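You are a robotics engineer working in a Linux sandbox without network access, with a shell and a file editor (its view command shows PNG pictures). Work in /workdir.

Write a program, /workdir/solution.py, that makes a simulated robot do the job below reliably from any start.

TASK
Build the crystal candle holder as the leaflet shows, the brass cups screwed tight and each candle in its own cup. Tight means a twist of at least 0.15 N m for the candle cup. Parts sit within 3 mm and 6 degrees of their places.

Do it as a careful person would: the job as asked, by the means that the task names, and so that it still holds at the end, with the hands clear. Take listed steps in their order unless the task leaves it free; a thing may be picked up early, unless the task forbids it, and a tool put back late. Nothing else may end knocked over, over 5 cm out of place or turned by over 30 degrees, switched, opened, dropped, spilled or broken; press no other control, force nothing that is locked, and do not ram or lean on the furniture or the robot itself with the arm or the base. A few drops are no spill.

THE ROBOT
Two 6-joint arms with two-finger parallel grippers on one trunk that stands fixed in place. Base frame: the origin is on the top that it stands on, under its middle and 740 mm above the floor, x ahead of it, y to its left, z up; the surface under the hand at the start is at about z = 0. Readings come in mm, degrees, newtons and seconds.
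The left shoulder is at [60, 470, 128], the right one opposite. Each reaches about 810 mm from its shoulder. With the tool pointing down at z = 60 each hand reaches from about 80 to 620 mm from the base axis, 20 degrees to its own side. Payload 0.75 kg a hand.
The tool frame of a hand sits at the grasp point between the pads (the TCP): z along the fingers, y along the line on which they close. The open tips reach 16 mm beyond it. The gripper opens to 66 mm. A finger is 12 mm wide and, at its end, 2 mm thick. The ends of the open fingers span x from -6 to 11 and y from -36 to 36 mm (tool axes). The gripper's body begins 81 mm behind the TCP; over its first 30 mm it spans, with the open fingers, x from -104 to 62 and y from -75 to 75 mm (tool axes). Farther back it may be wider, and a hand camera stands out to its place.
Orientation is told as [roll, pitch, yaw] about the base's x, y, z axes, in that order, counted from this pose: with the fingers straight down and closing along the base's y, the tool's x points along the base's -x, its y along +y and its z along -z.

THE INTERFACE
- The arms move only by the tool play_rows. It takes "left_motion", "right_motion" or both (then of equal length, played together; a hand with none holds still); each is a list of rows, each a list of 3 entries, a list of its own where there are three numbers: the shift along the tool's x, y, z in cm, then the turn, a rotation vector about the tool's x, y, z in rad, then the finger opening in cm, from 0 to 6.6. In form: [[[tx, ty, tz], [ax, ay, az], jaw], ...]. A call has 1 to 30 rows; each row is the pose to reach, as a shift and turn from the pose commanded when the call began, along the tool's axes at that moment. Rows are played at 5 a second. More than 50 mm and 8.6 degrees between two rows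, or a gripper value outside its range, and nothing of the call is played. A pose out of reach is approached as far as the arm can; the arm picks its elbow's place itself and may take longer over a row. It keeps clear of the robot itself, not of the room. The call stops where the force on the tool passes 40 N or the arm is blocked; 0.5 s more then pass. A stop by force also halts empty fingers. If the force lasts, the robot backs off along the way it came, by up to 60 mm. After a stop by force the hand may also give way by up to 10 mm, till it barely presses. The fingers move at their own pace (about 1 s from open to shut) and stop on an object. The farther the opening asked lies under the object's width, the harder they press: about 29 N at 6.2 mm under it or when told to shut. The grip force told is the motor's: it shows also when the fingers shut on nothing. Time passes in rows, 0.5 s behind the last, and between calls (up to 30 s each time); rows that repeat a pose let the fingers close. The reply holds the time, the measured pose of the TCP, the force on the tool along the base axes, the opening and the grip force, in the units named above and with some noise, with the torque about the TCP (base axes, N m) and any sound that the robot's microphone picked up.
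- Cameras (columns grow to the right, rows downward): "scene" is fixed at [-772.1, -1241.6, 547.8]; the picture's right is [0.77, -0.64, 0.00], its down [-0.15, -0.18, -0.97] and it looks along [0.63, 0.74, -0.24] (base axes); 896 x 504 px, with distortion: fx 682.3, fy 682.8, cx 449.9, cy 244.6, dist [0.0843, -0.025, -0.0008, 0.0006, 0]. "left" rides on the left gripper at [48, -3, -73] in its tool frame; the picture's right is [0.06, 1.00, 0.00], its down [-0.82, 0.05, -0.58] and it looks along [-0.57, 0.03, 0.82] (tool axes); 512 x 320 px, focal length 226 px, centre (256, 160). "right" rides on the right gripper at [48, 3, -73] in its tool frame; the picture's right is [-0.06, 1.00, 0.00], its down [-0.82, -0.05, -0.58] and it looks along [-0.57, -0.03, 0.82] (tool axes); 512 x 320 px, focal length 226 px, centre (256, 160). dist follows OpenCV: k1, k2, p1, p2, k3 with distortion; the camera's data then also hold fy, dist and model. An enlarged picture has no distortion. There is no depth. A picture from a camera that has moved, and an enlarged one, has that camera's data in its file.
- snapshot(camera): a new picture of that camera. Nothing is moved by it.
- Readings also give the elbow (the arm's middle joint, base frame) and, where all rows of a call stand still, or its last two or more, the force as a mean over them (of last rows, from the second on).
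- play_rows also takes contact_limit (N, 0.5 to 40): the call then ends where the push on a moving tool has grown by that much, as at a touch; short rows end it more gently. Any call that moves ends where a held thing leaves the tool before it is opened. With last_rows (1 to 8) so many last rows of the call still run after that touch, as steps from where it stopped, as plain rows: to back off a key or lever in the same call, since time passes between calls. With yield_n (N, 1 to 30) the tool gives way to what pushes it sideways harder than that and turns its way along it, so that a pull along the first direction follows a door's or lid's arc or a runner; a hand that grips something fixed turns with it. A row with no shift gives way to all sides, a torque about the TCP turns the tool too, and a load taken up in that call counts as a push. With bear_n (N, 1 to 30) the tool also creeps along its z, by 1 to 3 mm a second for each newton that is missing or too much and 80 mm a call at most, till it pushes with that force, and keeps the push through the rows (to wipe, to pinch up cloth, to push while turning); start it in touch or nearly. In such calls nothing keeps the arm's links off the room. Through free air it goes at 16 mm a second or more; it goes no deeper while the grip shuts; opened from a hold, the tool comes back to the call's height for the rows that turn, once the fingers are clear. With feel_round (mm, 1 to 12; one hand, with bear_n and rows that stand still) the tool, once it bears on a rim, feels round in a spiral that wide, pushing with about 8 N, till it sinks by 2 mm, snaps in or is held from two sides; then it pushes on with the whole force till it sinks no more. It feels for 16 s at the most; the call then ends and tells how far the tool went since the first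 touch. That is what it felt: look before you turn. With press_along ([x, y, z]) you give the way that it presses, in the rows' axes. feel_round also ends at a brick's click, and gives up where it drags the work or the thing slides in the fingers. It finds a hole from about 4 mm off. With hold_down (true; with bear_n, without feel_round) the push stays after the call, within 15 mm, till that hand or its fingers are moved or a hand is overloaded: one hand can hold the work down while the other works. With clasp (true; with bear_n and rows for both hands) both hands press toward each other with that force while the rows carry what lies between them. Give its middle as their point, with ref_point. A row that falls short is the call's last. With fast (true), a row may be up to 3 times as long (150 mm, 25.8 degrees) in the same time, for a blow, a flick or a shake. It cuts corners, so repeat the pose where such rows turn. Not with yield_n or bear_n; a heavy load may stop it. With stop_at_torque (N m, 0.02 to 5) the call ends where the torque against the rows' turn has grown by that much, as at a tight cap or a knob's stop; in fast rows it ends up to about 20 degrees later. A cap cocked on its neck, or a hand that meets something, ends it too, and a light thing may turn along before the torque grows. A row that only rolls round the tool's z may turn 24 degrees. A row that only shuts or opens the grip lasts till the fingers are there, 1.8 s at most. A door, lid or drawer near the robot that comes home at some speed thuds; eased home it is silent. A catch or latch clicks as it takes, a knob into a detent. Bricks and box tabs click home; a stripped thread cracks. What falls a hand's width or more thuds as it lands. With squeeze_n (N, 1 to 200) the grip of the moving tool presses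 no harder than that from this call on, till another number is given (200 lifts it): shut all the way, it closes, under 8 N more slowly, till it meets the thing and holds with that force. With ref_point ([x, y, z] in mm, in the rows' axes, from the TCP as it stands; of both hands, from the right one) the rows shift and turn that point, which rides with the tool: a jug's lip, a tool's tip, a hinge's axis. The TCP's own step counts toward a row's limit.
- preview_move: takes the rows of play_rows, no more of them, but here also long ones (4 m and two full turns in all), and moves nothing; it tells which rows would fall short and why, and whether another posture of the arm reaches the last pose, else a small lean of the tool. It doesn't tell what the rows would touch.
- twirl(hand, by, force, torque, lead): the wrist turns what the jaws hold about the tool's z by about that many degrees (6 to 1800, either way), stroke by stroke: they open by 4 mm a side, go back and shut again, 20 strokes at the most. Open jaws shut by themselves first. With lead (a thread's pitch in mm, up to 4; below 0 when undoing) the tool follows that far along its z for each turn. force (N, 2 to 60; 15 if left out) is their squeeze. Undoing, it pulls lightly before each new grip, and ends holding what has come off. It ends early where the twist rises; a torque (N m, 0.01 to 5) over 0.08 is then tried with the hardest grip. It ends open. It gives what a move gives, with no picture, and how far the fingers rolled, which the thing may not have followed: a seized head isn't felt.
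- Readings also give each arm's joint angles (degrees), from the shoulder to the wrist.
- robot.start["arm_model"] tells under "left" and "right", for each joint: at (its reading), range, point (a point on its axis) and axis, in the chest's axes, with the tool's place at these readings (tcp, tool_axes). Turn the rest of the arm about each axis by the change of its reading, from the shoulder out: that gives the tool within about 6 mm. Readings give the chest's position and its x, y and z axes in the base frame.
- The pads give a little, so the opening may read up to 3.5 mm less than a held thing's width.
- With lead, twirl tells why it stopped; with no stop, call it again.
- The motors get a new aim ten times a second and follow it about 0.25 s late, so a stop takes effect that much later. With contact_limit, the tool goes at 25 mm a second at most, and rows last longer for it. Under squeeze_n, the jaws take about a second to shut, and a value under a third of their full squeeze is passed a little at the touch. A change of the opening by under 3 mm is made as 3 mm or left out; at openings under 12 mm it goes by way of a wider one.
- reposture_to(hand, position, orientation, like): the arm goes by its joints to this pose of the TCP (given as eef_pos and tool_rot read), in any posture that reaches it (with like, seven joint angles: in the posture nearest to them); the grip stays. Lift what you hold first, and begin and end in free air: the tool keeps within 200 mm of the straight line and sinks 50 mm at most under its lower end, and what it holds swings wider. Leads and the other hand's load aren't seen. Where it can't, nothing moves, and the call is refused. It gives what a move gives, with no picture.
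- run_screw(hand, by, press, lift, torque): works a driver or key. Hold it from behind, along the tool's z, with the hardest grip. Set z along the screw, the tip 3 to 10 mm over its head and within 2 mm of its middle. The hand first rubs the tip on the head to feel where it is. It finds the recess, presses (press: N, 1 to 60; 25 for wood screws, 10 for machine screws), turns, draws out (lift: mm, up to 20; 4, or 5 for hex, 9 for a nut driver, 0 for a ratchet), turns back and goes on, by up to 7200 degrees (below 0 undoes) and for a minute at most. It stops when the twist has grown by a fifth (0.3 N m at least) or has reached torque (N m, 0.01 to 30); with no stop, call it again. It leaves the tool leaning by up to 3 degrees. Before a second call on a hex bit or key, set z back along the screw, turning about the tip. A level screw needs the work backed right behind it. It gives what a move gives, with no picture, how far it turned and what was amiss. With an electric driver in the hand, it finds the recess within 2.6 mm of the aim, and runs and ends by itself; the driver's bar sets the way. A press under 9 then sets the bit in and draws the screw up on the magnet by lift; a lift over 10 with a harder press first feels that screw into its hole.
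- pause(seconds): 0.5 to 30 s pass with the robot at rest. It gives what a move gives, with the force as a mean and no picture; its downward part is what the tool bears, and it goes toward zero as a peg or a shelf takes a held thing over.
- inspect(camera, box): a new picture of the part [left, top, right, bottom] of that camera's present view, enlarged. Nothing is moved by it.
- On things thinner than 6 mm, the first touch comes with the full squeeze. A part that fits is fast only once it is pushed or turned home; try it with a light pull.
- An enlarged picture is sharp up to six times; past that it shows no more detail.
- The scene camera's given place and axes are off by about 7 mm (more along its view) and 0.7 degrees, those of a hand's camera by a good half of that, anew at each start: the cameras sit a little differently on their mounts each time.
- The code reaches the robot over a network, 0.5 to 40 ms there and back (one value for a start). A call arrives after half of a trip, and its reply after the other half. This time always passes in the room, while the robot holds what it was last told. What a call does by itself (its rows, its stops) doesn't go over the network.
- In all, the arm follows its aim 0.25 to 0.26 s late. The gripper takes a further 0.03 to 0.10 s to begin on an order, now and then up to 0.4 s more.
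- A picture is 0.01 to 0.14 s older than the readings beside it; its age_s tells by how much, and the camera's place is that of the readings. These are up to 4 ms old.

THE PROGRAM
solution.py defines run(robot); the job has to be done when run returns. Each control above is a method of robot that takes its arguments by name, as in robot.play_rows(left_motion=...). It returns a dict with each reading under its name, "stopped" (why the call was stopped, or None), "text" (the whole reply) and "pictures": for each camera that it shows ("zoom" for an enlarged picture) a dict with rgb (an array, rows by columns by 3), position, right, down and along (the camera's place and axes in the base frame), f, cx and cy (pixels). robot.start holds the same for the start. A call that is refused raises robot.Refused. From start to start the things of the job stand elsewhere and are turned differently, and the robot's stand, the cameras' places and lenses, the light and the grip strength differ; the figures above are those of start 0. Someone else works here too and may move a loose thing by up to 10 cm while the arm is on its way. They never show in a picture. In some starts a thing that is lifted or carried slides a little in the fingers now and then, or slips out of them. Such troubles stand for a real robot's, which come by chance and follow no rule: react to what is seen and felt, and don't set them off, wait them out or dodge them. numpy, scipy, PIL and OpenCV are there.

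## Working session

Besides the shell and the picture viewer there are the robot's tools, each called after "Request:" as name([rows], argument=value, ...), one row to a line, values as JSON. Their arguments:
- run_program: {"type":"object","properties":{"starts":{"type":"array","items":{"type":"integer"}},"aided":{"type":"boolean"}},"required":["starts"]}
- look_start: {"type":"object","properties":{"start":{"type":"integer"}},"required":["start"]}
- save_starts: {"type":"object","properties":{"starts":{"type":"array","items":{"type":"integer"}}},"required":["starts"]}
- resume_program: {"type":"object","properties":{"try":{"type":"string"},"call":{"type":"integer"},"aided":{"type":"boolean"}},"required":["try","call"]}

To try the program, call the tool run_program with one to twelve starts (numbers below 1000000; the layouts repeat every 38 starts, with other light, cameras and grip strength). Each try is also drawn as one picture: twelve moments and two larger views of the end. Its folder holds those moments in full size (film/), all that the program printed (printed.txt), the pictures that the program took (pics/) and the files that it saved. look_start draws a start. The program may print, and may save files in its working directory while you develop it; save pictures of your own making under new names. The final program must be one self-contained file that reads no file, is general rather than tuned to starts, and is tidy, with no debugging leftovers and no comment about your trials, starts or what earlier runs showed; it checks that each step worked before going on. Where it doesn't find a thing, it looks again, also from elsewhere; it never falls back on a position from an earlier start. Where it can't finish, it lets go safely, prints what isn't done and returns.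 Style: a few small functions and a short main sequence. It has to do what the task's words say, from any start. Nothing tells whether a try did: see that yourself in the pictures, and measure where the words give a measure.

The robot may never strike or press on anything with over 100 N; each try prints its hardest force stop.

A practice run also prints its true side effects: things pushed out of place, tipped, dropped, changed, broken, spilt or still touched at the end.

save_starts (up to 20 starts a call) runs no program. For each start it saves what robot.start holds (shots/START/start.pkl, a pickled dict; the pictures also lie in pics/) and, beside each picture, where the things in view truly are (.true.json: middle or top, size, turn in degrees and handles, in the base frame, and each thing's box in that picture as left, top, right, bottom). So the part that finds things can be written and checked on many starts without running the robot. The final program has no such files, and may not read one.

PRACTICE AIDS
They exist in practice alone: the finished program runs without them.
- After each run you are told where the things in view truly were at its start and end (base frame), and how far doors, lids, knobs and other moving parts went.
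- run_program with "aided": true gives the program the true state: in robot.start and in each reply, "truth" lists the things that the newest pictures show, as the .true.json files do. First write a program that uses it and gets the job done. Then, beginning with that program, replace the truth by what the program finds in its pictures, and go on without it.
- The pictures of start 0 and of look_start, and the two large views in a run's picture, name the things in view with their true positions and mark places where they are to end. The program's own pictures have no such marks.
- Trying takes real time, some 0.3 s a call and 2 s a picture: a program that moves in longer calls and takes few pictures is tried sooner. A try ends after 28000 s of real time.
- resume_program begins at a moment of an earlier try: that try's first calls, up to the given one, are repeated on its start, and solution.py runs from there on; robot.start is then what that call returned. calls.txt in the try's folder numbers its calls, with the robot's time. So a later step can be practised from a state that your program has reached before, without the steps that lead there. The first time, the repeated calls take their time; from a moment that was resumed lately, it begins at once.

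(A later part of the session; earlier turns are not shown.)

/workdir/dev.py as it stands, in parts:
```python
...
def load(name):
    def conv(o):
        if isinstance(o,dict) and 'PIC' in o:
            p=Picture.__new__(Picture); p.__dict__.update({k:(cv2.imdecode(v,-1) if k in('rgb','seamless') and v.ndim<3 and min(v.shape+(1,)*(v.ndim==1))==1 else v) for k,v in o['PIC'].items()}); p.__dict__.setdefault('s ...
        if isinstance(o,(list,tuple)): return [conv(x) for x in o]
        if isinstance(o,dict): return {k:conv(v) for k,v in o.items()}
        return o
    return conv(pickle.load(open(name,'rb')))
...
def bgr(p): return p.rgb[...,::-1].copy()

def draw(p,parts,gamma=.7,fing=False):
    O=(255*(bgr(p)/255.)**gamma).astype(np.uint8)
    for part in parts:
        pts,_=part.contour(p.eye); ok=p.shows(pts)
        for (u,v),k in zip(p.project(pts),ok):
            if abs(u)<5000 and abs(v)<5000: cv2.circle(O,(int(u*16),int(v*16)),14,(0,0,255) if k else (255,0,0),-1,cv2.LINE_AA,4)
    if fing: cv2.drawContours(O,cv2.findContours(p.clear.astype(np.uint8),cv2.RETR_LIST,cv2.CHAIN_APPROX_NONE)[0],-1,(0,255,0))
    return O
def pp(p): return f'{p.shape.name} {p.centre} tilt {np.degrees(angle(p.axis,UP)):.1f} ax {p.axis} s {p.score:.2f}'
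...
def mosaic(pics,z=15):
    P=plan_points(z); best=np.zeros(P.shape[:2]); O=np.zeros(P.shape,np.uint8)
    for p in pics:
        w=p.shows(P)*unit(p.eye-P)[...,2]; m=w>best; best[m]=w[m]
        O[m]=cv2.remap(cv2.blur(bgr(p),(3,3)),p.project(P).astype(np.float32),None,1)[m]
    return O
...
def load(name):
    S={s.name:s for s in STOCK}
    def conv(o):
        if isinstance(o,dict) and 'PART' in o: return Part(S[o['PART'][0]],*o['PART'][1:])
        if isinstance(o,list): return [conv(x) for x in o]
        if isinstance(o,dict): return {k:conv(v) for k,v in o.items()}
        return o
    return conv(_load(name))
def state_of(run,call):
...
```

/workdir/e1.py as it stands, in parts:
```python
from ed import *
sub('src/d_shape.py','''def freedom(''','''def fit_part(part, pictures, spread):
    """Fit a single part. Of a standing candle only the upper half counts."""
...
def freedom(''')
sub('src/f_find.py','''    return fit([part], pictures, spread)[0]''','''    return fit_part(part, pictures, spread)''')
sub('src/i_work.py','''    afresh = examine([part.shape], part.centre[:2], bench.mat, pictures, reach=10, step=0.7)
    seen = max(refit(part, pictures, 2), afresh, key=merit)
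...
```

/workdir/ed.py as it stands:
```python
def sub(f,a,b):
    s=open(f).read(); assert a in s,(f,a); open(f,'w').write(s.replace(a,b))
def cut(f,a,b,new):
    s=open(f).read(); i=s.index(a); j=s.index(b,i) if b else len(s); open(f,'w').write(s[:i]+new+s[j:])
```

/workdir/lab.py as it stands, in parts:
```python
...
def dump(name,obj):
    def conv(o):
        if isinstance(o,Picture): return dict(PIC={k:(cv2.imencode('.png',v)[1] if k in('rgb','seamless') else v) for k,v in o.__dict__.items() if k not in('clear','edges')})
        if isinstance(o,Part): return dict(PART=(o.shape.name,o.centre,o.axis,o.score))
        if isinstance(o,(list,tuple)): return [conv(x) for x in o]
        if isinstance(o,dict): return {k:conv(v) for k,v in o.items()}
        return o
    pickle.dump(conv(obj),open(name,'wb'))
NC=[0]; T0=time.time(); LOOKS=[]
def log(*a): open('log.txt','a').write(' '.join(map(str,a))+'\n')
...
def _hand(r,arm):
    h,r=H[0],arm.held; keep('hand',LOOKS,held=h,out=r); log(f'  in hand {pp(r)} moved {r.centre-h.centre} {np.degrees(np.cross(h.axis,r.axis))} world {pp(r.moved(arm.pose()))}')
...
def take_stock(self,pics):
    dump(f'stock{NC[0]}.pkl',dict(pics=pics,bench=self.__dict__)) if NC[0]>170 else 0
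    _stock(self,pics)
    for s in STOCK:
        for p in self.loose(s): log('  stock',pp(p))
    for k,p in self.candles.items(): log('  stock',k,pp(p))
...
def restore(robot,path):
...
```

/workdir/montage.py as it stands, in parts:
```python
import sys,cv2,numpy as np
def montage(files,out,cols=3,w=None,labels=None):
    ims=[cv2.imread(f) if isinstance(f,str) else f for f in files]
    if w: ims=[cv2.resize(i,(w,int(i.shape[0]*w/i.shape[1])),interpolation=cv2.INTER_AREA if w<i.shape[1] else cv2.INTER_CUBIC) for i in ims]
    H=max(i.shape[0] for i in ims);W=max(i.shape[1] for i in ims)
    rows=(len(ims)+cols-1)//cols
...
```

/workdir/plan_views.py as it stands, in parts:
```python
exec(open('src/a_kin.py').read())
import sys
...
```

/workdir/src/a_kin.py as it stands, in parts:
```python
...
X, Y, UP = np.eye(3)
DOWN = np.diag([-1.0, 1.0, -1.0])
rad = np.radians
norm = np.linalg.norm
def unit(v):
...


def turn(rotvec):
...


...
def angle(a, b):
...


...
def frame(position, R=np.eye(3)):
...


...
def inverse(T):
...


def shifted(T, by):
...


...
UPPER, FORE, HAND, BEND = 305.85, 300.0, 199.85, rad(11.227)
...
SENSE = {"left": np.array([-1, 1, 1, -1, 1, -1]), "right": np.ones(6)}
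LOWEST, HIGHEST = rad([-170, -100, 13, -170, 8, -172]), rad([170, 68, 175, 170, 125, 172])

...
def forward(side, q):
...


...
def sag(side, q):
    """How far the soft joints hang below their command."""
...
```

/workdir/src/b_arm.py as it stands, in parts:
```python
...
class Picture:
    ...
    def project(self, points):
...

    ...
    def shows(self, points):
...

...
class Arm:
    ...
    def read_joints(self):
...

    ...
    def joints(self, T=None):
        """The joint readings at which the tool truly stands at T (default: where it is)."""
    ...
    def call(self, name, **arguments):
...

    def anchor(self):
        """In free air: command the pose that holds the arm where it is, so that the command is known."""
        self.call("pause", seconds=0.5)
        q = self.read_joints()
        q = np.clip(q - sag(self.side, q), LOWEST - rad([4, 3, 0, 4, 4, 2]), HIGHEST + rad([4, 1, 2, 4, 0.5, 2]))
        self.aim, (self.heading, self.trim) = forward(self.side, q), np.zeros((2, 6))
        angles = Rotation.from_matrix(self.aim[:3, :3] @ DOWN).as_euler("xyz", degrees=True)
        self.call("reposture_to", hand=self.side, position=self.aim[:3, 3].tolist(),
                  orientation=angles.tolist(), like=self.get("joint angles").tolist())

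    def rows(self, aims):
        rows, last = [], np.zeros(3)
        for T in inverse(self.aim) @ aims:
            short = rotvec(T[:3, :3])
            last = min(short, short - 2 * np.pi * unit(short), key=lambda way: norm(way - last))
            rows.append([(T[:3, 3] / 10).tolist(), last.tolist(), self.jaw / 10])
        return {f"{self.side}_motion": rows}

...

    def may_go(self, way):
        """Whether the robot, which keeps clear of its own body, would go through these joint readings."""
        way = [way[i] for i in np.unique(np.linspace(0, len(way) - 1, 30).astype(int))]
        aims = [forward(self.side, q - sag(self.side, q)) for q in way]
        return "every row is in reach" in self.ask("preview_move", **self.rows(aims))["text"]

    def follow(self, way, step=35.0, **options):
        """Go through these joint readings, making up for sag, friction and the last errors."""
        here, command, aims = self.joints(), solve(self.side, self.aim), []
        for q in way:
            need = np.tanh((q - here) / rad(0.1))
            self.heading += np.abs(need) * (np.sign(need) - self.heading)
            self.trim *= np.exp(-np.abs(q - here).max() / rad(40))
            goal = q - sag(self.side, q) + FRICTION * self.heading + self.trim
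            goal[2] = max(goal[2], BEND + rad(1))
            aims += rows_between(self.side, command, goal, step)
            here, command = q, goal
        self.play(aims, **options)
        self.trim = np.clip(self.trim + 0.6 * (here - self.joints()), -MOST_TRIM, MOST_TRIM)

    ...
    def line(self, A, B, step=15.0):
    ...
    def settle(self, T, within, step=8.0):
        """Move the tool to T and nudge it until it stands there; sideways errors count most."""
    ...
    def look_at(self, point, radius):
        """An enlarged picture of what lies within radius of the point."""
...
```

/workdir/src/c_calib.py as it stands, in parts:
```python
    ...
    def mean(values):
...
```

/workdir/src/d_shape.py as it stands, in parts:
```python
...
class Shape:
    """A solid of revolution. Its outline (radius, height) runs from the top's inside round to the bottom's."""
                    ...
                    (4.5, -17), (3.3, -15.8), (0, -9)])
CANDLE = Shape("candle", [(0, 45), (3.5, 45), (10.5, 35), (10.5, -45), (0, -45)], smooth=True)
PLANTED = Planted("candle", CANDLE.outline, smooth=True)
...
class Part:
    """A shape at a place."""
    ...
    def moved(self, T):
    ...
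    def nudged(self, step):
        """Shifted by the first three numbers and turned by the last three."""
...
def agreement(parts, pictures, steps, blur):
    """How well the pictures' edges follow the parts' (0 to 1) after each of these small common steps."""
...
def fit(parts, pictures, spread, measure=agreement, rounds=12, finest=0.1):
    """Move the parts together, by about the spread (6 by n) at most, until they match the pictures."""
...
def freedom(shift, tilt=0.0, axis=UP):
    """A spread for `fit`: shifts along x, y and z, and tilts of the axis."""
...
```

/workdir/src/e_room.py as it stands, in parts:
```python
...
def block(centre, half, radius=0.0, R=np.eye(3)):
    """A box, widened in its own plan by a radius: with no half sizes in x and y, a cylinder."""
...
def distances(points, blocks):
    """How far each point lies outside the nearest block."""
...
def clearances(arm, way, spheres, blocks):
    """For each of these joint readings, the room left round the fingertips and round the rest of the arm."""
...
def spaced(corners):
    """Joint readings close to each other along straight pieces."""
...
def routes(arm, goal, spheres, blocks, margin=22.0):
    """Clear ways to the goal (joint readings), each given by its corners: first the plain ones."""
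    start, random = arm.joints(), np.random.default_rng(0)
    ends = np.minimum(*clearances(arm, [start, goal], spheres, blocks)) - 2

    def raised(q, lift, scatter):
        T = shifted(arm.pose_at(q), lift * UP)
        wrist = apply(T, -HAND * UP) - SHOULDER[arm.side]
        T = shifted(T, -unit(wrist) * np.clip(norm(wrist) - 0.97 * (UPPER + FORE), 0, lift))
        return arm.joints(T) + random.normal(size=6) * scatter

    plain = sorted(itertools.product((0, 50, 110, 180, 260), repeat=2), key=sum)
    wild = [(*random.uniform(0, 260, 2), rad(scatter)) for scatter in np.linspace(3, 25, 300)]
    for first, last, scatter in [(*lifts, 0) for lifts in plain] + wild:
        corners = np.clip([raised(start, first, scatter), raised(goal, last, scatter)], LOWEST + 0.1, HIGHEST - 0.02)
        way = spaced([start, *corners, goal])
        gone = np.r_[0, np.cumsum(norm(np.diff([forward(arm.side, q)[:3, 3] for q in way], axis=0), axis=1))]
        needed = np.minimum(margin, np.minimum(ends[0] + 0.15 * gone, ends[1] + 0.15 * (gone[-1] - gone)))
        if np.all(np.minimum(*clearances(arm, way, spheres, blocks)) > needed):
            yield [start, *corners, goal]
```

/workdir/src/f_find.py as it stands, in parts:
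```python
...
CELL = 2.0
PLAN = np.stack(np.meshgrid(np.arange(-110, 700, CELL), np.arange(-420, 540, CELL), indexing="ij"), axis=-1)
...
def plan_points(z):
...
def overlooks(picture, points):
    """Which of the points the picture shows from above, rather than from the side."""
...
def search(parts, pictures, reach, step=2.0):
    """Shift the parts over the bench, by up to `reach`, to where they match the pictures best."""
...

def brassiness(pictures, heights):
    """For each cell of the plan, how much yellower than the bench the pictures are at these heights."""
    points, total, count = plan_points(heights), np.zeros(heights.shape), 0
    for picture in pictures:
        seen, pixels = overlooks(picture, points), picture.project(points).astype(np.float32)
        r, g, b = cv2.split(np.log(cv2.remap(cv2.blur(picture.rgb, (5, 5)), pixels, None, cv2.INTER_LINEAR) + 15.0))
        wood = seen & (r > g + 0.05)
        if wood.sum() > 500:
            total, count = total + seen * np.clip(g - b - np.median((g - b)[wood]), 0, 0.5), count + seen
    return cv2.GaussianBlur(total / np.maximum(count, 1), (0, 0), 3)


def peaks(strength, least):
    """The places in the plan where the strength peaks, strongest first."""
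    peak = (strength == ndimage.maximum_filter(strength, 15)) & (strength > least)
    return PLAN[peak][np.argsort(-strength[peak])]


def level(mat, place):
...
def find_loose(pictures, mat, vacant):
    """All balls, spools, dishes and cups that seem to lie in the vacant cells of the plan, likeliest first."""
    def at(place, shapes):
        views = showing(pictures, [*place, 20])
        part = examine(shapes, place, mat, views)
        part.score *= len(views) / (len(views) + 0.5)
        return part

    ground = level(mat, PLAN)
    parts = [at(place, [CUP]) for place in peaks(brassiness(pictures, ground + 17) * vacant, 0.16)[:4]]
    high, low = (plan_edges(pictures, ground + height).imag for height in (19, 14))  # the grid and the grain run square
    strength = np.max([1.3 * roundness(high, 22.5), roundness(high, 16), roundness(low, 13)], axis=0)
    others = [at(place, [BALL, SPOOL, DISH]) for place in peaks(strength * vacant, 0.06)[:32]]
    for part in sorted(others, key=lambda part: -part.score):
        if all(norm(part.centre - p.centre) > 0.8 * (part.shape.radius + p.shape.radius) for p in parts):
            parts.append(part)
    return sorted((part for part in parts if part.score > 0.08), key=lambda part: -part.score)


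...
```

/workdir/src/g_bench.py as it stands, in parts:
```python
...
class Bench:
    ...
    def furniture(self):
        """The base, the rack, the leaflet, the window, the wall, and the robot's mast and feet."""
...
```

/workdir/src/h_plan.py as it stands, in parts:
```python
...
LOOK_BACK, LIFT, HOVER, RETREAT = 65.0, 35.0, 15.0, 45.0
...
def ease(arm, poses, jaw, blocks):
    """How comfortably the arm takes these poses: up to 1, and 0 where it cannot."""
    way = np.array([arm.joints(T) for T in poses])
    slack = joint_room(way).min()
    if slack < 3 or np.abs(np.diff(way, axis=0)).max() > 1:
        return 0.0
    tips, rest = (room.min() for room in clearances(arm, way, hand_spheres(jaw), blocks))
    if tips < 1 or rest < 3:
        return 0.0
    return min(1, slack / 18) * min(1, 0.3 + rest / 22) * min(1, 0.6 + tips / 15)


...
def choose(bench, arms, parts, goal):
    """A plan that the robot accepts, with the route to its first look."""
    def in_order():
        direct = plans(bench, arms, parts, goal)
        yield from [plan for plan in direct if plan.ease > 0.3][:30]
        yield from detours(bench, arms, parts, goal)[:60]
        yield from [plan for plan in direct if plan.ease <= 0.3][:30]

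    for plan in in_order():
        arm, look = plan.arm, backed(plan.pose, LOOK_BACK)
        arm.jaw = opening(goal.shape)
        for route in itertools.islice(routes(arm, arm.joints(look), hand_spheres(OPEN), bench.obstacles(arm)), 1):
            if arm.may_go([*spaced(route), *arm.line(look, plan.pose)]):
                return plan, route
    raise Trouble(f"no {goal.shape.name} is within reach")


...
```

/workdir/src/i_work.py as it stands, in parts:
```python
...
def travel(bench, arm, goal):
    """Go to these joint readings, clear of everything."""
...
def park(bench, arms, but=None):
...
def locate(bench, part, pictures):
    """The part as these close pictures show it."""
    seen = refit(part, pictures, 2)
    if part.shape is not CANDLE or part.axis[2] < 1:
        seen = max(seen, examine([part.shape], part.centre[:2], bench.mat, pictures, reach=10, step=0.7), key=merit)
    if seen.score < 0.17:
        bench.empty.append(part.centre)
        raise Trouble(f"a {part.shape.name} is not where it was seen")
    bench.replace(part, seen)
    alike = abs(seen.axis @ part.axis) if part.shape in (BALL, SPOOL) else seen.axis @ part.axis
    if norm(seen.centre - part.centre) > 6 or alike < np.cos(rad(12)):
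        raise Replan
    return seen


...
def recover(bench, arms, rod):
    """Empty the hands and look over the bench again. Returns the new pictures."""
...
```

```bash
cd /workdir && cat > e2.py <<'E'
from ed import *
sub('src/a_kin.py','rad([-170, -100, 13, -170, 8, -172])','rad([-170, -100, 19, -170, 8, -172])')
cut('src/b_arm.py','    def anchor(self):','    def rows(self','''    def anchor(self):
        """In free air: command the pose that holds the arm where it is, so that the command is known."""
        self.call("pause", seconds=0.5)
        q = self.read_joints()
        q = np.clip(q - sag(self.side, q), LOWEST - rad([4, 3, 2, 4, 4, 2]), HIGHEST + rad([4, 1, 2, 4, 0.5, 2]))
        self.aim, (self.heading, self.trim) = forward(self.side, q), np.zeros((2, 6))
        angles = Rotation.from_matrix(self.aim[:3, :3] @ DOWN).as_euler("xyz", degrees=True)
        with contextlib.suppress(Trouble):
            self.call("reposture_to", hand=self.side, position=self.aim[:3, 3].tolist(), orientation=angles.tolist(),
                      like=np.insert(np.degrees(q * SENSE[self.side]), 2, 0).tolist())

''')
sub('src/b_arm.py','goal[2] = max(goal[2], BEND + rad(1))','goal[2] = max(goal[2], BEND + rad(4))')
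cut('src/e_room.py','    plain = sorted(','@@@' if 0 else '','''    plain = sorted(itertools.product((0, 50, 110, 180, 260), repeat=2), key=sum)
    tries = [(*lifts, 0, widening) for widening in (0.15, 0.03) for lifts in plain]
    tries += [(*random.uniform(0, 260, 2), rad(scatter), 0.05) for scatter in np.linspace(3, 25, 300)]
    for first, last, scatter, widening in tries:
        corners = np.clip([raised(start, first, scatter), raised(goal, last, scatter)], LOWEST + 0.05, HIGHEST - 0.02)
        way = spaced([start, *corners, goal])
        gone = np.r_[0, np.cumsum(norm(np.diff([forward(arm.side, q)[:3, 3] for q in way], axis=0), axis=1))]
        needed = np.minimum(margin, np.minimum(ends[0] + widening * gone, ends[1] + widening * (gone[-1] - gone)))
        if np.all(np.minimum(*clearances(arm, way, spheres, blocks)) > needed):
            yield [start, *corners, goal]
''')
sub('src/h_plan.py','min(1, slack / 18)','min(1, slack / 20)')
sub('src/h_plan.py','''            if arm.may_go([*spaced(route), *arm.line(look, plan.pose)]):
                return plan, route''','''            lifted = shifted(plan.pose, (LIFT + 10) * UP)
            if arm.may_go(spaced(route), arm.line(look, plan.pose) + arm.line(plan.pose, lifted)):
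                return plan, route''')
sub('src/b_arm.py','''    def may_go(self, way):
        """Whether the robot, which keeps clear of its own body, would go through these joint readings."""
        way = [way[i] for i in np.unique(np.linspace(0, len(way) - 1, 30).astype(int))]
''','''    def may_go(self, *legs):
        """Whether the robot, which keeps clear of its own body, would go through these joint readings."""
        way = [leg[i] for leg in legs for i in np.unique(np.linspace(0, len(leg) - 1, 30 // len(legs)).astype(int))]
''')
sub('src/i_work.py','''    if seen.score < 0.17:
''','''    if agreement([seen], pictures[-1:], np.zeros((1, 6)), 0.1)[0] < 0.16:
''')
E
python e2.py && cat > x.py <<'E'
def run(robot):
    bench,arms=restore(robot,STATE); NC[0]=2000
    bench.take_stock(recover(bench,arms,'tall'))
    for arm,c in ((arms[1],[279,-178,19]),(arms[0],[248,265,19])):
        c=np.array(c)+bench.origin*[1,1,0]-[350,25,0]; pics=[]
        for az,back in ((0,60),(90,60),(-60,30)):
            T=frame(c+[0,0,back],turn(rad(az)*UP)@turn(rad(25)*Y)@DOWN)
            try: travel(bench,arm,arm.joints(T))
            except Trouble as t: print(t); continue
            arm.settle(T,3); pics.append(arm.look_at(c,55)); pics.append(arm.look_at(c,30))
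        dump(f'lying_{arm.side}.pkl',dict(pics=pics,c=c)); park(bench,arms)
E
python mk.py 024_start38 984 x.py; tail -3 runs/025_start38/calls.txt
```

```text
1054 1221.3 s play_rows
1055 1222.0 s play_rows
1056 1222.0 s inspect
```

Request:
resume_program(try="025_start38", call=1055)

```text
start 38: the program ran to its end; ended at 1365 s after 202 calls; force stops 0; side effects: none; picture: runs/027_start38/film.png
truly, at the start (base frame, mm): crystal ball middle [378.0, 244.0, 28.0], turned 121.0 degrees; spool spacer middle [167.0, 204.0, 12.0], turned -165.0 degrees; crystal ball middle [91.0, 61.0, 19.0], turned -144.0 degrees; drip dish middle [273.0, -185.0, 16.0], turned -32.0 degrees; green candle middle [220.0, -57.0, 59.0], turned -90.0 degrees; crystal ball middle [236.0, 424.0, 19.0], turned -102.0 degrees; spool spacer middle [207.0, 141.0, 16.0], turned -25.0 degrees; crystal ball middle [109.0, 229.0, 19.0], turned 178.0 degrees; spool spacer middle [363.0, 337.0, 16.0], turned 49.0 degrees; drip dish middle [256.0, -278.0, 16.0], turned 173.0 degrees; cream candle middle [220.0, -102.0, 59.0], turned -90.0 degrees; crystal ball middle [433.0, 376.0, 19.0], turned -125.0 degrees; drip dish middle [359.0, -174.0, 16.0], turned -83.0 degrees; pink candle middle [220.0, -12.0, 59.0], turned -90.0 degrees; candle cup middle [104.0, -140.0, 17.0], turned -51.0 degrees; candle cup middle [343.0, -320.0, 15.0], turned 178.0 degrees
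truly, at the end (base frame, mm): crystal ball middle [350.0, 25.0, 62.0], turned 91.0 degrees; spool spacer middle [350.0, 24.0, 88.0], turned -16.0 degrees; crystal ball middle [350.0, -75.0, 62.0], turned 54.0 degrees; drip dish middle [350.0, 25.0, 192.0], turned -31.0 degrees; green candle middle [248.0, 265.0, 19.0], turned 108.0 degrees; crystal ball middle [350.0, 125.0, 114.0], turned -177.0 degrees; spool spacer middle [350.0, 24.0, 140.0], turned -28.0 degrees; crystal ball middle [350.0, 25.0, 114.0], turned 163.0 degrees; spool spacer middle [351.0, 125.0, 88.0], turned 33.0 degrees; crystal ball middle [350.0, 24.0, 166.0], turned -145.0 degrees; drip dish middle [350.0, -75.0, 88.0], turned 174.0 degrees; cream candle middle [220.0, -101.0, 59.0], turned -90.0 degrees; crystal ball middle [349.0, 125.0, 62.0], turned 159.0 degrees; drip dish middle [350.0, 125.0, 140.0], turned -86.0 degrees; pink candle middle [279.0, -178.0, 19.0], turned 112.0 degrees; candle cup middle [350.0, -75.0, 106.0], turned 79.0 degrees
```

```bash
cd /workdir && ls runs/027_start38 && cat > t6.py <<'E'
from dev import *
ims=[]
for s in('right','left'):
    D=load(f'runs/027_start38/lying_{s}.pkl'); print(len(D['pics']),[p.rgb.shape for p in D['pics']])
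    ims+=[bgr(p) for p in D['pics'][::2]][:3]
cv2.imwrite('v/m.png',np.vstack([np.hstack(ims[k:k+3]) for k in (0,3)]))
E
python t6.py
```

```text
calls.txt
ctrl.txt
film
film.png
log.txt
lying_left.pkl
lying_right.pkl
pics
printed.txt
solution.py
stock2172.pkl
6 [(320, 512, 3), (320, 512, 3), (320, 512, 3), (320, 512, 3), (320, 512, 3), (320, 512, 3)]
6 [(320, 512, 3), (320, 512, 3), (320, 512, 3), (320, 512, 3), (320, 512, 3), (320, 512, 3)]
```

View /workdir/v/m.png

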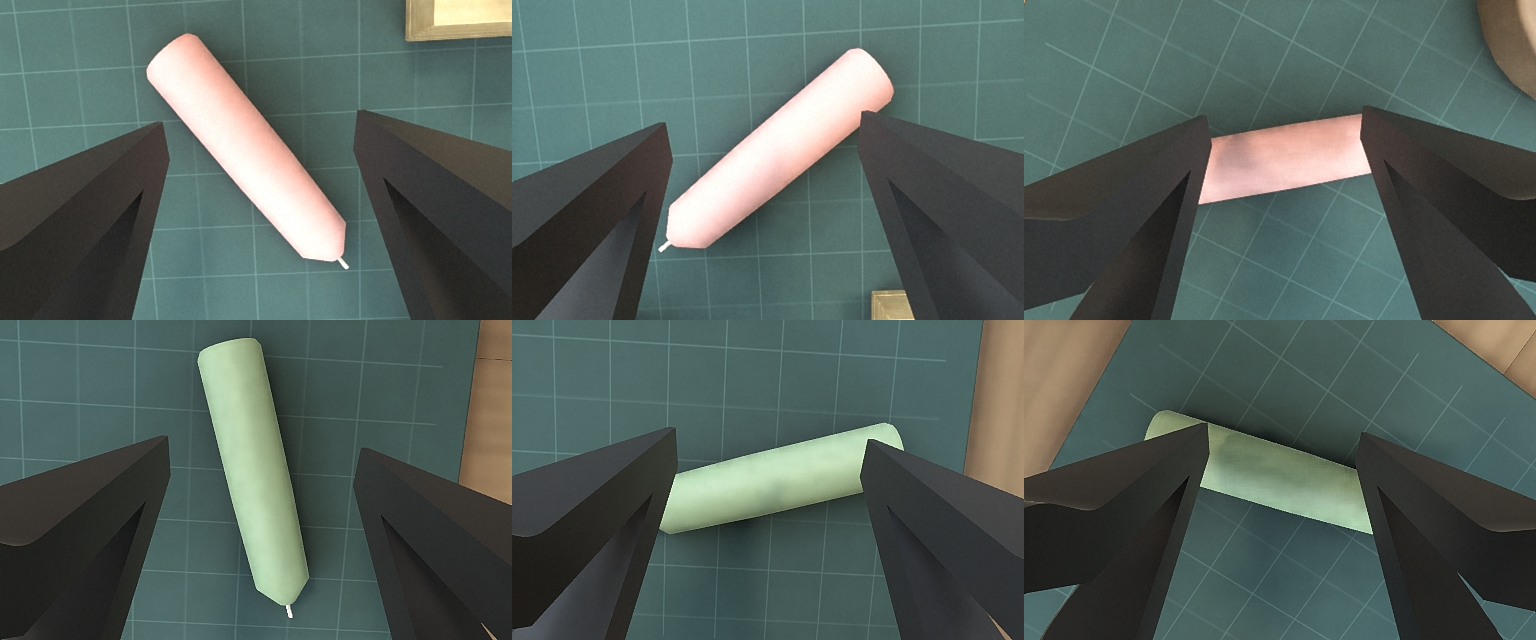

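```bash
cd /workdir && cat > t6.py <<'E'
from dev import *
sets=[]
for s in('right','left'):
    D=load(f'runs/027_start38/lying_{s}.pkl'); pics=D['pics'][::2]
    best=max((search([Part(CANDLE,D['c'],turn(rad(a)*UP)@X)],pics,10,1)[0] for a in range(0,360,6)),key=lambda p:p.score)
    best=fit([best],pics,freedom([2,2,1],.05,best.axis))[0]; print(pp(best)); sets.append((best,pics))
# measure silhouette radius along the axis with subpixel edges
for part,pics in sets:
  for p in pics[:2]:
    side=unit(np.cross(part.axis,p.eye-part.centre)); row=[]
    img=p.rgb.astype(np.float32).sum(2)
    for z in [-45,-44.5,-44,-43,-42,-40,-30,-20,-10,0,10,20,30,33,34,35,36,38,40,42,44]:
        rs=[]
        for sg in(-1,1):
            r=np.arange(2,14,.05); P=part.centre+z*part.axis+sg*r[:,None]*side
            v=cv2.remap(img,p.project(P).astype(np.float32)[None],None,cv2.INTER_CUBIC)[0]
            g=-ndimage.gaussian_filter1d(v,5,order=1); R=r[g.argmax()]; d=norm(np.cross(p.eye-part.centre,part.axis))
            rs.append(R*d/np.hypot(d,R) if p.shows(P[[g.argmax()+0]])[0] else np.nan)
        row.append(np.mean(rs))
    print(np.round(row,1))
E
python t6.py
```

```text
candle [ 284.5  -176.7    19.85] tilt 93.0 ax [ 0.8   0.6  -0.05] s 0.61
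candle [253.4  266.04  20.22] tilt 93.7 ax [ 0.96  0.28 -0.06] s 0.59
[ 9.5  9.8 10.2 10.6 10.6 10.6 10.6 10.6 10.7 10.7 10.6 10.3 10.1 10.1 10.  10.  10.   9.7  7.9  6.3  4.5]
[ 9.8 10.1 10.5 10.6 10.6 10.7 10.7 10.7 10.7 10.8 10.6 10.4 10.1 10.1 10.  10.  10.   nan  nan  5.7  3.9]
[ 9.5  9.7 10.1 10.5 10.5 10.5 10.5 10.6 10.7 10.7 10.6 10.3 10.1 10.  10.   9.9 10.   9.6  7.7  6.   4.2]
[ nan  nan  nan  nan  nan  nan  nan 10.5 10.6 10.7 10.5 10.3  nan  nan  nan  nan  nan  nan  nan  nan  nan]
```

```bash
cd /workdir && sed -i 's/best=fit(\[best\],pics,freedom(\[2,2,1\],.05,best.axis))\[0\]/best=refit(Part(CANDLE,[*best.centre[:2],19.5],best.axis),pics,2)/; s/for z in \[.*\]:/for z in [-46,-45.5,-45,-44.5,-44,-43,-42,-40,-30,-20,-10,-5,0,5,10,20,30,35,36,37,38,40,42,44,45,45.5,46]:/' t6.py && python t6.py
```

```text
candle [ 284.21 -177.     19.54] tilt 90.0 ax [0.8 0.6 0. ] s 0.56
candle [253.18 266.    19.69] tilt 90.0 ax [0.96 0.28 0.  ] s 0.55
[ 9.   9.5  9.8 10.1 10.4 10.8 10.8 10.8 10.8 10.8 10.8 10.7 10.7 10.7 10.6 10.3 10.1  9.9  9.9  9.8  9.5  7.6  5.9  4.   3.1  2.7  5.4]
[ 9.5  9.8 10.1 10.4 10.7 10.8 10.8 10.8 10.8 10.8 10.8 10.7 10.8 10.7 10.6 10.3 10.1  9.9  9.9  nan  nan  nan  5.3  3.6  2.7  nan  nan]
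[ 9.2  9.6  9.9 10.2 10.5 10.7 10.7 10.7 10.7 10.7 10.7 10.6 10.7 10.7 10.6 10.3 10.   9.8  9.8  9.7  9.   7.1  5.3  3.6  2.5  2.8  6. ]
[ nan  nan  nan  nan  nan  nan  nan  nan  nan 10.7 10.7 10.7 10.7 10.6 10.5 10.3  nan  nan  nan  nan  nan  nan  nan  nan  nan  nan  nan]
```

```bash
cd /workdir && cat > t7.py <<'E'
from dev import *
import dev
fs=[f for f in sorted(glob.glob('runs/026_start*/looks/*_hand.pkl')+glob.glob('runs/024_start38/looks/*_hand.pkl'))]
Ds=[]
for f in fs:
    if pickle.load(open(f,'rb'))['held']['PART'][0]=='candle': Ds.append((f,load(f)))
def inhand(D,shape):
    picture=D['pics'][-1]; picture.clear=picture.seamless>0; held=Part(shape,D['held'].centre,D['held'].axis)
    R, expected = picture.tool[:3, :3].T, held.moved(picture.tool)
    spread = np.block([[R * [[2], [0.5], [2]], np.zeros((3, 3))], [np.zeros((2, 3)), R[:2] * [[0.015], [0.05]]]])
    guesses = [held.nudged([x, 0, z, 0, tilt / 20, 0]) for x, z, tilt in itertools.product((-4, 0, 4), repeat=3)]
    fits = [fit([guess.moved(picture.tool)], [picture], spread)[0] for guess in guesses]
    best = max(fits, key=lambda part: part.score - 0.006 * norm(part.centre - expected.centre) - 0.2 * angle(part.axis, expected.axis))
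    return best.moved(inverse(picture.tool))
shape=Shape('candle',[(0,45),(2.7,45),(9.7,37.3),(10.6,4),(10.6,-43.5),(9.5,-45),(0,-45)],smooth=True)
ims=[]
for f,D in Ds:
    r=inhand(D,shape); foot=lambda p:p.centre-45*p.axis
    print(f[9:],'prior',D['held'].centre,np.degrees(D['held'].axis[:2]).round(1),'| old',np.degrees(D['out'].axis[:2]).round(1),foot(D['out']),round(D['out'].score,2),'| new',r.centre,np.degrees(r.axis[:2]).round(1),foot(r),round(r.score,2))
    p=D['pics'][-1]; ims.append(draw(p,[r.moved(p.tool)])[:,128:384])
ims+=[0*ims[0]]*(-len(ims)%6)
cv2.imwrite('v/m.png',np.vstack([np.hstack(ims[k:k+6]) for k in range(0,len(ims),6)]))
E
python t7.py
```

```text
start38/looks/1006_hand.pkl prior [ 5.42  0.   25.31] [-14.7  -0.2] | old [-15.2   0.2] [16.34 -0.26 69.85] 0.35 | new [ 5.9   0.02 24.64] [-14.3  -0.3] [17.11  0.22 68.22] 0.42
start11/looks/0987_hand.pkl prior [ 5.62  0.   24.87] [-14.6   0. ] | old [-21.3   0.1] [22.77 -0.4  66.44] 0.38 | new [ 6.65 -0.4  24.3 ] [-13.8   0.7] [17.46 -0.96 67.98] 0.4
start11/looks/0990_hand.pkl prior [ 6.   -0.33 24.67] [-21.3   0.1] | old [-16.2   0.9] [17.18 -1.26 68.72] 0.36 | new [ 6.23 -0.44 24.6 ] [-14.6   0.8] [17.66 -1.07 68.12] 0.43
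start11/looks/1032_hand.pkl prior [14.02  0.   21.29] [-33.3   0.1] | old [-31.4  -0.4] [38.44  0.21 59.25] 0.52 | new [14.31 -0.24 21.07] [-33.2   0.5] [40.4  -0.63 57.73] 0.58
start11/looks/1067_hand.pkl prior [10.17  0.   25.8 ] [-24.4   0.4] | old [-24.2   1.5] [28.38 -1.91 67.68] 0.4 | new [10.64 -0.71 27.51] [-23.2   1.8] [28.84 -2.13 68.63] 0.46
start19/looks/0982_hand.pkl prior [ 5.34  0.   24.73] [-14.9   0.1] | old [-12.9  -1.9] [17.59  1.96 66.41] 0.41 | new [ 7.29  0.51 23.97] [-13.6  -1.7] [17.98  1.86 67.66] 0.44
start19/looks/1019_hand.pkl prior [ 5.05  0.   24.82] [-14.7  -0.2] | old [-22.6  -1.9] [25.42  1.85 68.15] 0.4 | new [ 6.64  0.31 24.23] [-14.3  -1.5] [17.84  1.48 67.8 ] 0.44
start19/looks/1022_hand.pkl prior [ 7.7   0.38 26.82] [-22.6  -1.9] | old [-15.3  -1.6] [17.48  1.69 69.58] 0.41 | new [ 7.19  0.43 26.96] [-13.2  -1.5] [17.58  1.61 70.73] 0.46
start19/looks/1025_hand.pkl prior [ 5.46  0.43 26.23] [-15.3  -1.6] | old [-18.9  -1.2] [22.19  1.25 68.85] 0.4 | new [ 6.56  0.27 24.43] [-14.4  -1.3] [17.88  1.33 67.97] 0.43
start19/looks/1062_hand.pkl prior [ 5.19  0.   25.46] [-14.7  -0.1] | old [-16.5  -1.2] [17.89  1.14 68.02] 0.35 | new [ 7.41  0.35 26.65] [-13.3  -1.2] [17.83  1.28 70.42] 0.41
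start2/looks/0983_hand.pkl prior [ 5.5   0.   24.43] [-14.7  -0.1] | old [-13.1   0. ] [14.29 -0.08 70.4 ] 0.4 | new [ 6.78  0.23 24.42] [-14.6  -0.7] [18.25  0.81 67.93] 0.45
start2/looks/0998_hand.pkl prior [ 3.97 -0.06 26.6 ] [-13.1   0. ] | old [-16.1   0.4] [17.34 -0.31 68.87] 0.38 | new [ 7.25  0.23 23.85] [-17.5  -0.4] [21.02  0.55 66.7 ] 0.46
start2/looks/1001_hand.pkl prior [ 4.72 -0.03 25.68] [-16.1   0.4] | old [-16.9  -0.7] [20.58  0.79 66.14] 0.48 | new [ 7.04  0.34 23.92] [-17.9  -0.5] [21.11  0.75 66.66] 0.56
```

View /workdir/v/m.png

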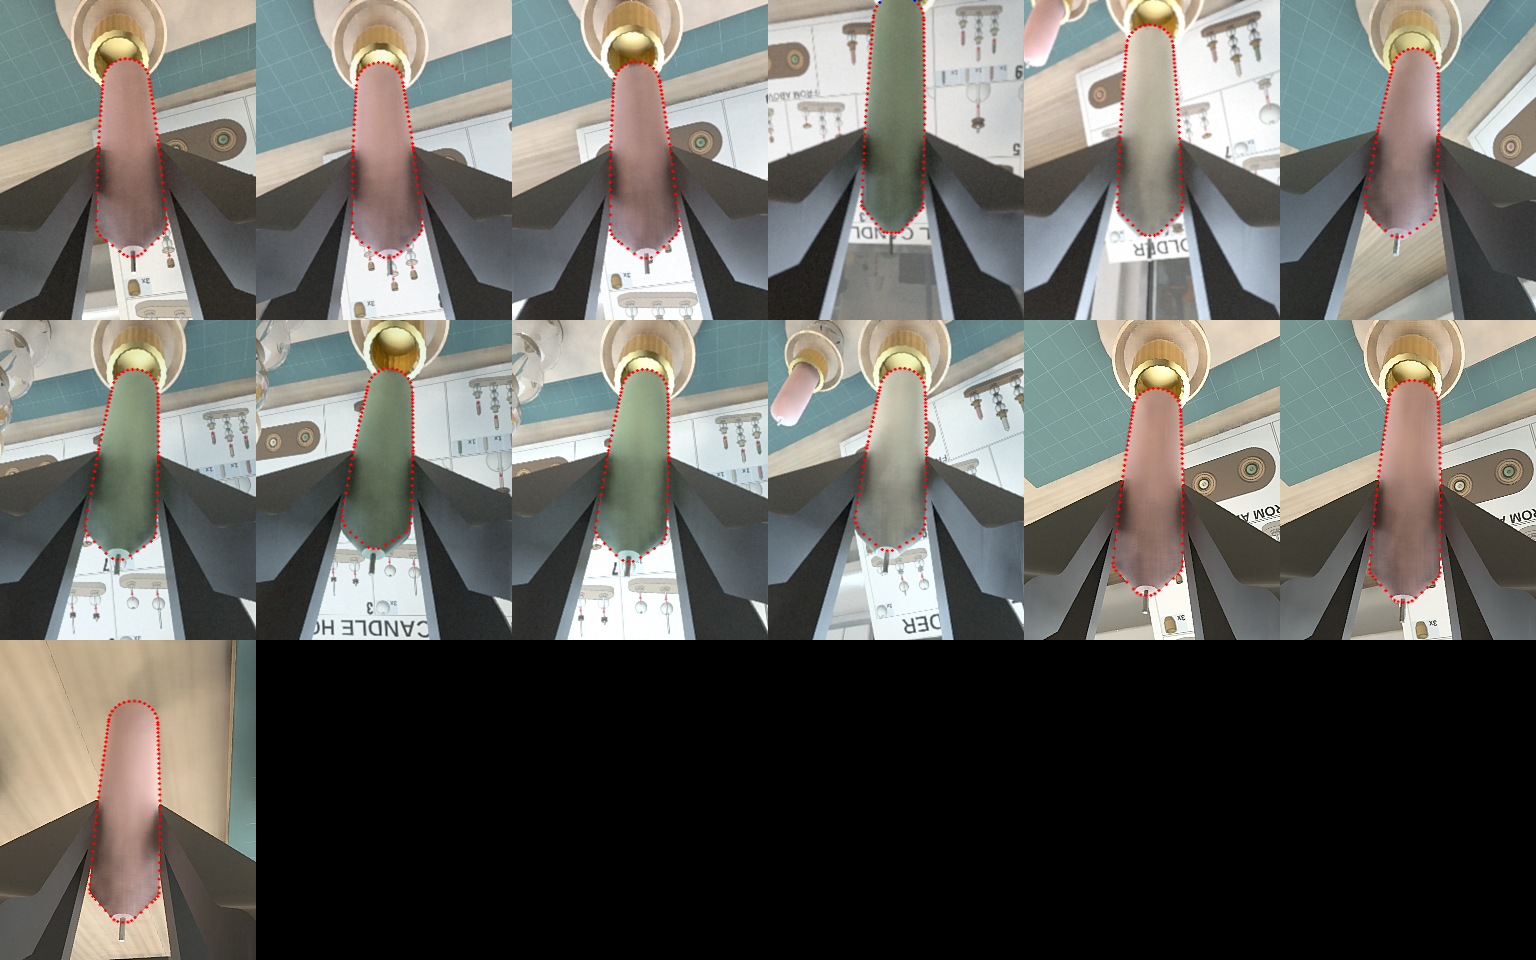

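```bash
cd /workdir && cat > st.py <<'E'
import sys,re,glob,collections,numpy as np
S=collections.defaultdict(list)
for f in sorted(sum((glob.glob(f'runs/{a}*/log.txt') for a in sys.argv[1:]),[])):
    rec=False
    for l in open(f):
        if l.startswith('RECOVER'): rec=True
        if l.startswith(('STEP','  plan')): rec=False
        m=re.match(r'  (seat|locate|in hand) (\w+) .*? s (-?[\d.]+) (?:off|moved) \[(.*?)\](?: \[(.*?)\])?',l)
        if m: S[m[1]+('R' if rec else ''),m[2]].append([float(m[3]),*map(float,m[4].split()),np.linalg.norm(list(map(float,m[5].split()))) if m[5] else 0])
for k,v in sorted(S.items()):
    v=np.array(v); print(k,len(v),'score',np.sort(v[:,0])[:4],'med',np.median(v[:,0]).round(2),'xy max',np.sort(np.hypot(v[:,1],v[:,2]))[-2:].round(1),'z',v[:,3].min(),v[:,3].max(),'turn',np.sort(v[:,4])[-3:].round(1) if v[:,4].any() else '')
E
python st.py 026; grep -c FEEL runs/026*/log.txt;  grep -v '^    ' runs/026_start11/log.txt | grep -B5 -A22 "RECOVER" | cut -c1-150 | grep -v "stock \(dish\|cup\|.* candle\)"; grep -B2 "left the tool" runs/026_start11/log.txt | cut -c1-200 | head -5
```

```text
('in hand', 'ball') 27 score [0.31 0.31 0.31 0.33] med 0.37 xy max [1.8 2.2] z -1.49 1.7 turn [ 7.9 13.1 13.1]
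('in hand', 'candle') 10 score [0.35 0.36 0.38 0.4 ] med 0.4 xy max [2.2 2.7] z -2.15 2.17 turn [7.1 7.7 8.5]
('in hand', 'cup') 10 score [0.4  0.43 0.44 0.46] med 0.46 xy max [1.4 1.9] z -0.59 1.83 turn [0.8 0.9 1.4]
('in hand', 'dish') 11 score [0.44 0.46 0.47 0.48] med 0.49 xy max [1.  1.1] z -1.25 0.46 turn [0.5 0.6 0.7]
('in hand', 'spool') 11 score [0.39 0.41 0.43 0.43] med 0.45 xy max [1.4 1.7] z -0.53 1.45 turn [1.4 1.5 1.6]
('in handR', 'candle') 2 score [0.38 0.48] med 0.43 xy max [0.8 2.6] z -2.54 -0.92 turn [1.3 3. ]
('in handR', 'cup') 4 score [0.46 0.46 0.47 0.48] med 0.46 xy max [0.1 0.3] z -0.44 0.05 turn [0.2 0.2 0.3]
('locate', 'ball') 50 score [0.2  0.25 0.27 0.27] med 0.4 xy max [1.4 1.6] z -1.93 1.24 turn 
('locate', 'candle') 14 score [0.36 0.37 0.39 0.39] med 0.43 xy max [1.3 2.2] z -0.62 0.03 turn 
('locate', 'cup') 22 score [0.44 0.47 0.47 0.48] med 0.5 xy max [0.6 0.8] z -0.3 0.57 turn 
('locate', 'dish') 22 score [0.44 0.51 0.54 0.59] med 0.63 xy max [0.8 0.8] z -0.87 0.34 turn 
('locate', 'spool') 24 score [0.34 0.41 0.45 0.45] med 0.55 xy max [0.6 0.8] z -0.77 0.92 turn 
('seat', 'ball') 23 score [0.19 0.29 0.31 0.31] med 0.37 xy max [1.8 2. ] z -0.78 2.39 turn 
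('seat', 'candle') 6 score [0.28 0.33 0.41 0.41] med 0.41 xy max [2.1 4.1] z -1.82 1.07 turn 
('seat', 'cup') 28 score [0.43 0.44 0.45 0.45] med 0.48 xy max [1.  2.3] z -0.43 3.77 turn 
('seat', 'dish') 11 score [0.44 0.49 0.53 0.57] med 0.6 xy max [1.1 1.5] z -0.09 0.92 turn 
('seat', 'spool') 11 score [0.4  0.42 0.42 0.43] med 0.44 xy max [1.3 1.3] z -0.25 1.18 turn 
('seatR', 'ball') 2 score [0.1  0.12] med 0.11 xy max [0.4 2.1] z -6.97 0.73 turn 
('seatR', 'candle') 7 score [0.03 0.05 0.06 0.07] med 0.07 xy max [2.  4.6] z -2.13 2.05 turn 
('seatR', 'cup') 2 score [0.06 0.53] med 0.3 xy max [0.7 1.4] z -0.44 2.26 turn 
('seatR', 'spool') 1 score [0.02] med 0.02 xy max [0.2] z -6.25 -6.25 turn 
runs/026_start11/log.txt:2
runs/026_start19/log.txt:1
runs/026_start2/log.txt:1
runs/026_start4/log.txt:0
STEP ball medium call 321 real 298
  plan 0.99 left ball [132.2 136.9  19.2] ax [0. 0. 1.] s 0.15 slant 15 -> [351.5 122.  113.5]
  locate ball [132.8 137.5  18.7] ax [0. 0. 1.] s 0.40 moved [ 0.64  0.55 -0.59]
  locate ball [133.1 137.5  18.4] ax [0. 0. 1.] s 0.37 moved [ 0.24 -0.03 -0.24]
  !! put: the left arm was stopped: stopped in row 6 (left hand): the held thing left the tool; the commanded pose is now the measured one
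RECOVER
  holder [array([351.88, 121.4 , 149.7 ]), array([351.74,  21.4 , 201.7 ]), array([351.59, -78.6 ,  97.7 ])]
  seat ball [352.2 121.4 114.2] ax [0.02 0.01 1.  ] s 0.10 off [0.36 0.04 0.73]
  stock ball [220.4 110.1  31.4] ax [0.69 0.57 0.45] s 0.29
  stock ball [ 49.2 192.5  19.6] ax [0. 0. 1.] s 0.15
  stock spool [390.8 440.2   7.1] ax [0. 0. 1.] s 0.39
  plan 0.99 left ball [ 49.2 192.5  19.6] ax [0. 0. 1.] s 0.15 slant 15 -> [351.9 121.4 113.5]
  locate ball [ 50.2 193.   18.8] ax [0. 0. 1.] s 0.30 moved [ 1.    0.55 -0.8 ]
  locate ball [ 50.2 192.7  18.6] ax [0. 0. 1.] s 0.27 moved [-0.07 -0.33 -0.14]
  in hand ball [1.7 0.  4.9] ax [-0.03 -0.   -1.  ] s 0.39 moved [ 0.98  0.01 -0.52] [ -0.28 -13.11   0.03] world ball [349.6 123.4 184.2] ax [-0.23  
  in hand ball [1.7 0.  5. ] ax [-0.03 -0.01 -1.  ] s 0.36 moved [-0.08  0.02  0.1 ] [-0.23  0.13  0.01] world ball [350.2 121.5 183.5] ax [ 0.   -0.0
  seat ball [351.1 121.4 113.8] ax [ 0.01 -0.02  1.  ] s 0.49 off [-0.8   0.04  0.27]
STEP spool tall call 546 real 446
  plan 0.56 left spool [390.8 440.2   7.1] ax [0. 0. 1.] s 0.39 slant 15 -> [351.7  21.4 139.5]
    #336 t350 l play_rows  r5 p[131.2 138.3  57.3] q[-86.   5. 120.  18.  56. -98.] F[-0.6 -0.1 -3.4] M[-0.1  -0.03 -0.02] w43.7 
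          err [-0.3  0.9 -1.9] trim [ 0.01  0.06 -0.28  0.09  0.07  0.12]
    #338 t352 l play_rows  r10 p[277.8  97.6 177.2] q[-65.   9.  90.  13.  74. -60.] F[ 0.6  0.3 -0.5] M[-0.04 -0.03  0.03] w0.0 ['stopped in row 6 (left hand): the held thing left the tool; the comma
    #339 t353 l pause {'seconds': 0.5} r0 p[277.8  97.6 177.2] q[-65.   9.  90.  13.  74. -60.] F[ 0.1 -0.2 -0.6] M[ 0.   -0.06  0.  ] w0.0 
    #340 t354 l reposture_to  r0 p[277.3  97.9 177.2] q[-65.   9.  90.  13.  75. -60.] F[-0.9  1.6 -1. ] M[-0.03 -0.03  0.01] w0.0 
```

```bash
cd /workdir && cat > e3.py <<'E'
from ed import *
sub('src/d_shape.py','''[(0, 45), (3.5, 45), (10.5, 35), (10.5, -45), (0, -45)], smooth=True)''','''[(0, 45), (2.7, 45), (9.7, 37.3), (10.6, 4), (10.6, -43.5), (9.5, -45), (0, -45)], smooth=True)''')
cut('src/f_find.py','def brassiness(','def peaks(','''def brassy(redder, yellower, brighter):
    return np.clip(yellower, 0, 0.5)


def waxy(redder, yellower, brighter):
    return (np.hypot(redder, yellower) > 0.1) & (redder + yellower > -0.45) & (yellower < 0.15) & (brighter > -0.3)


def tinted(pictures, heights, tint, blur):
    """For each cell of the plan, a tint that the pictures show at these heights, judged against the bench's wood."""
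    points, total, count = plan_points(heights), np.zeros(heights.shape), 0
    for picture in pictures:
        seen, pixels = overlooks(picture, points), picture.project(points).astype(np.float32)
        r, g, b = cv2.split(np.log(cv2.remap(cv2.blur(picture.rgb, (5, 5)), pixels, None, cv2.INTER_LINEAR) + 15.0))
        wood = seen & (r > g + 0.05)
        if wood.sum() > 500:
            total, count = total + seen * tint(*(c - np.median(c[wood]) for c in (r - g, g - b, g))), count + seen
    return cv2.GaussianBlur(total / np.maximum(count, 1), (0, 0), blur / CELL)


''')
sub('src/f_find.py','brassiness(pictures, ground + 17) * vacant','tinted(pictures, ground + 17, brassy, 6) * vacant')
E
python e3.py; ls runs/026_start2/stock* runs/027_start38/stock*; cat > t8.py <<'E'
from dev import *
out=[]
for f in ('runs/027_start38/stock2172.pkl',sorted(glob.glob('runs/026_start2/stock*'))[0]):
    B,pics=state_of(f,0); pics=load(f)['pics'] if 0 else pics
    ground=level(B.mat,PLAN); vacant=distances(plan_points(22.0), B.furniture()) > 10
    ims=[mosaic(pics)]
    for h in(12,65):
        w=tinted(pics,ground+h,waxy,2); ims.append(cv2.cvtColor((np.clip(w*vacant+.15*~vacant,0,1)*255).astype(np.uint8),cv2.COLOR_GRAY2BGR))
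    out.append(np.hstack(ims))
cv2.imwrite('v/m.png',np.vstack(out))
E
python t8.py
```

```text
runs/026_start2/stock1179.pkl
runs/026_start2/stock1353.pkl
runs/026_start2/stock1527.pkl
runs/026_start2/stock1701.pkl
runs/026_start2/stock1875.pkl
runs/026_start2/stock2049.pkl
runs/027_start38/stock2172.pkl
```

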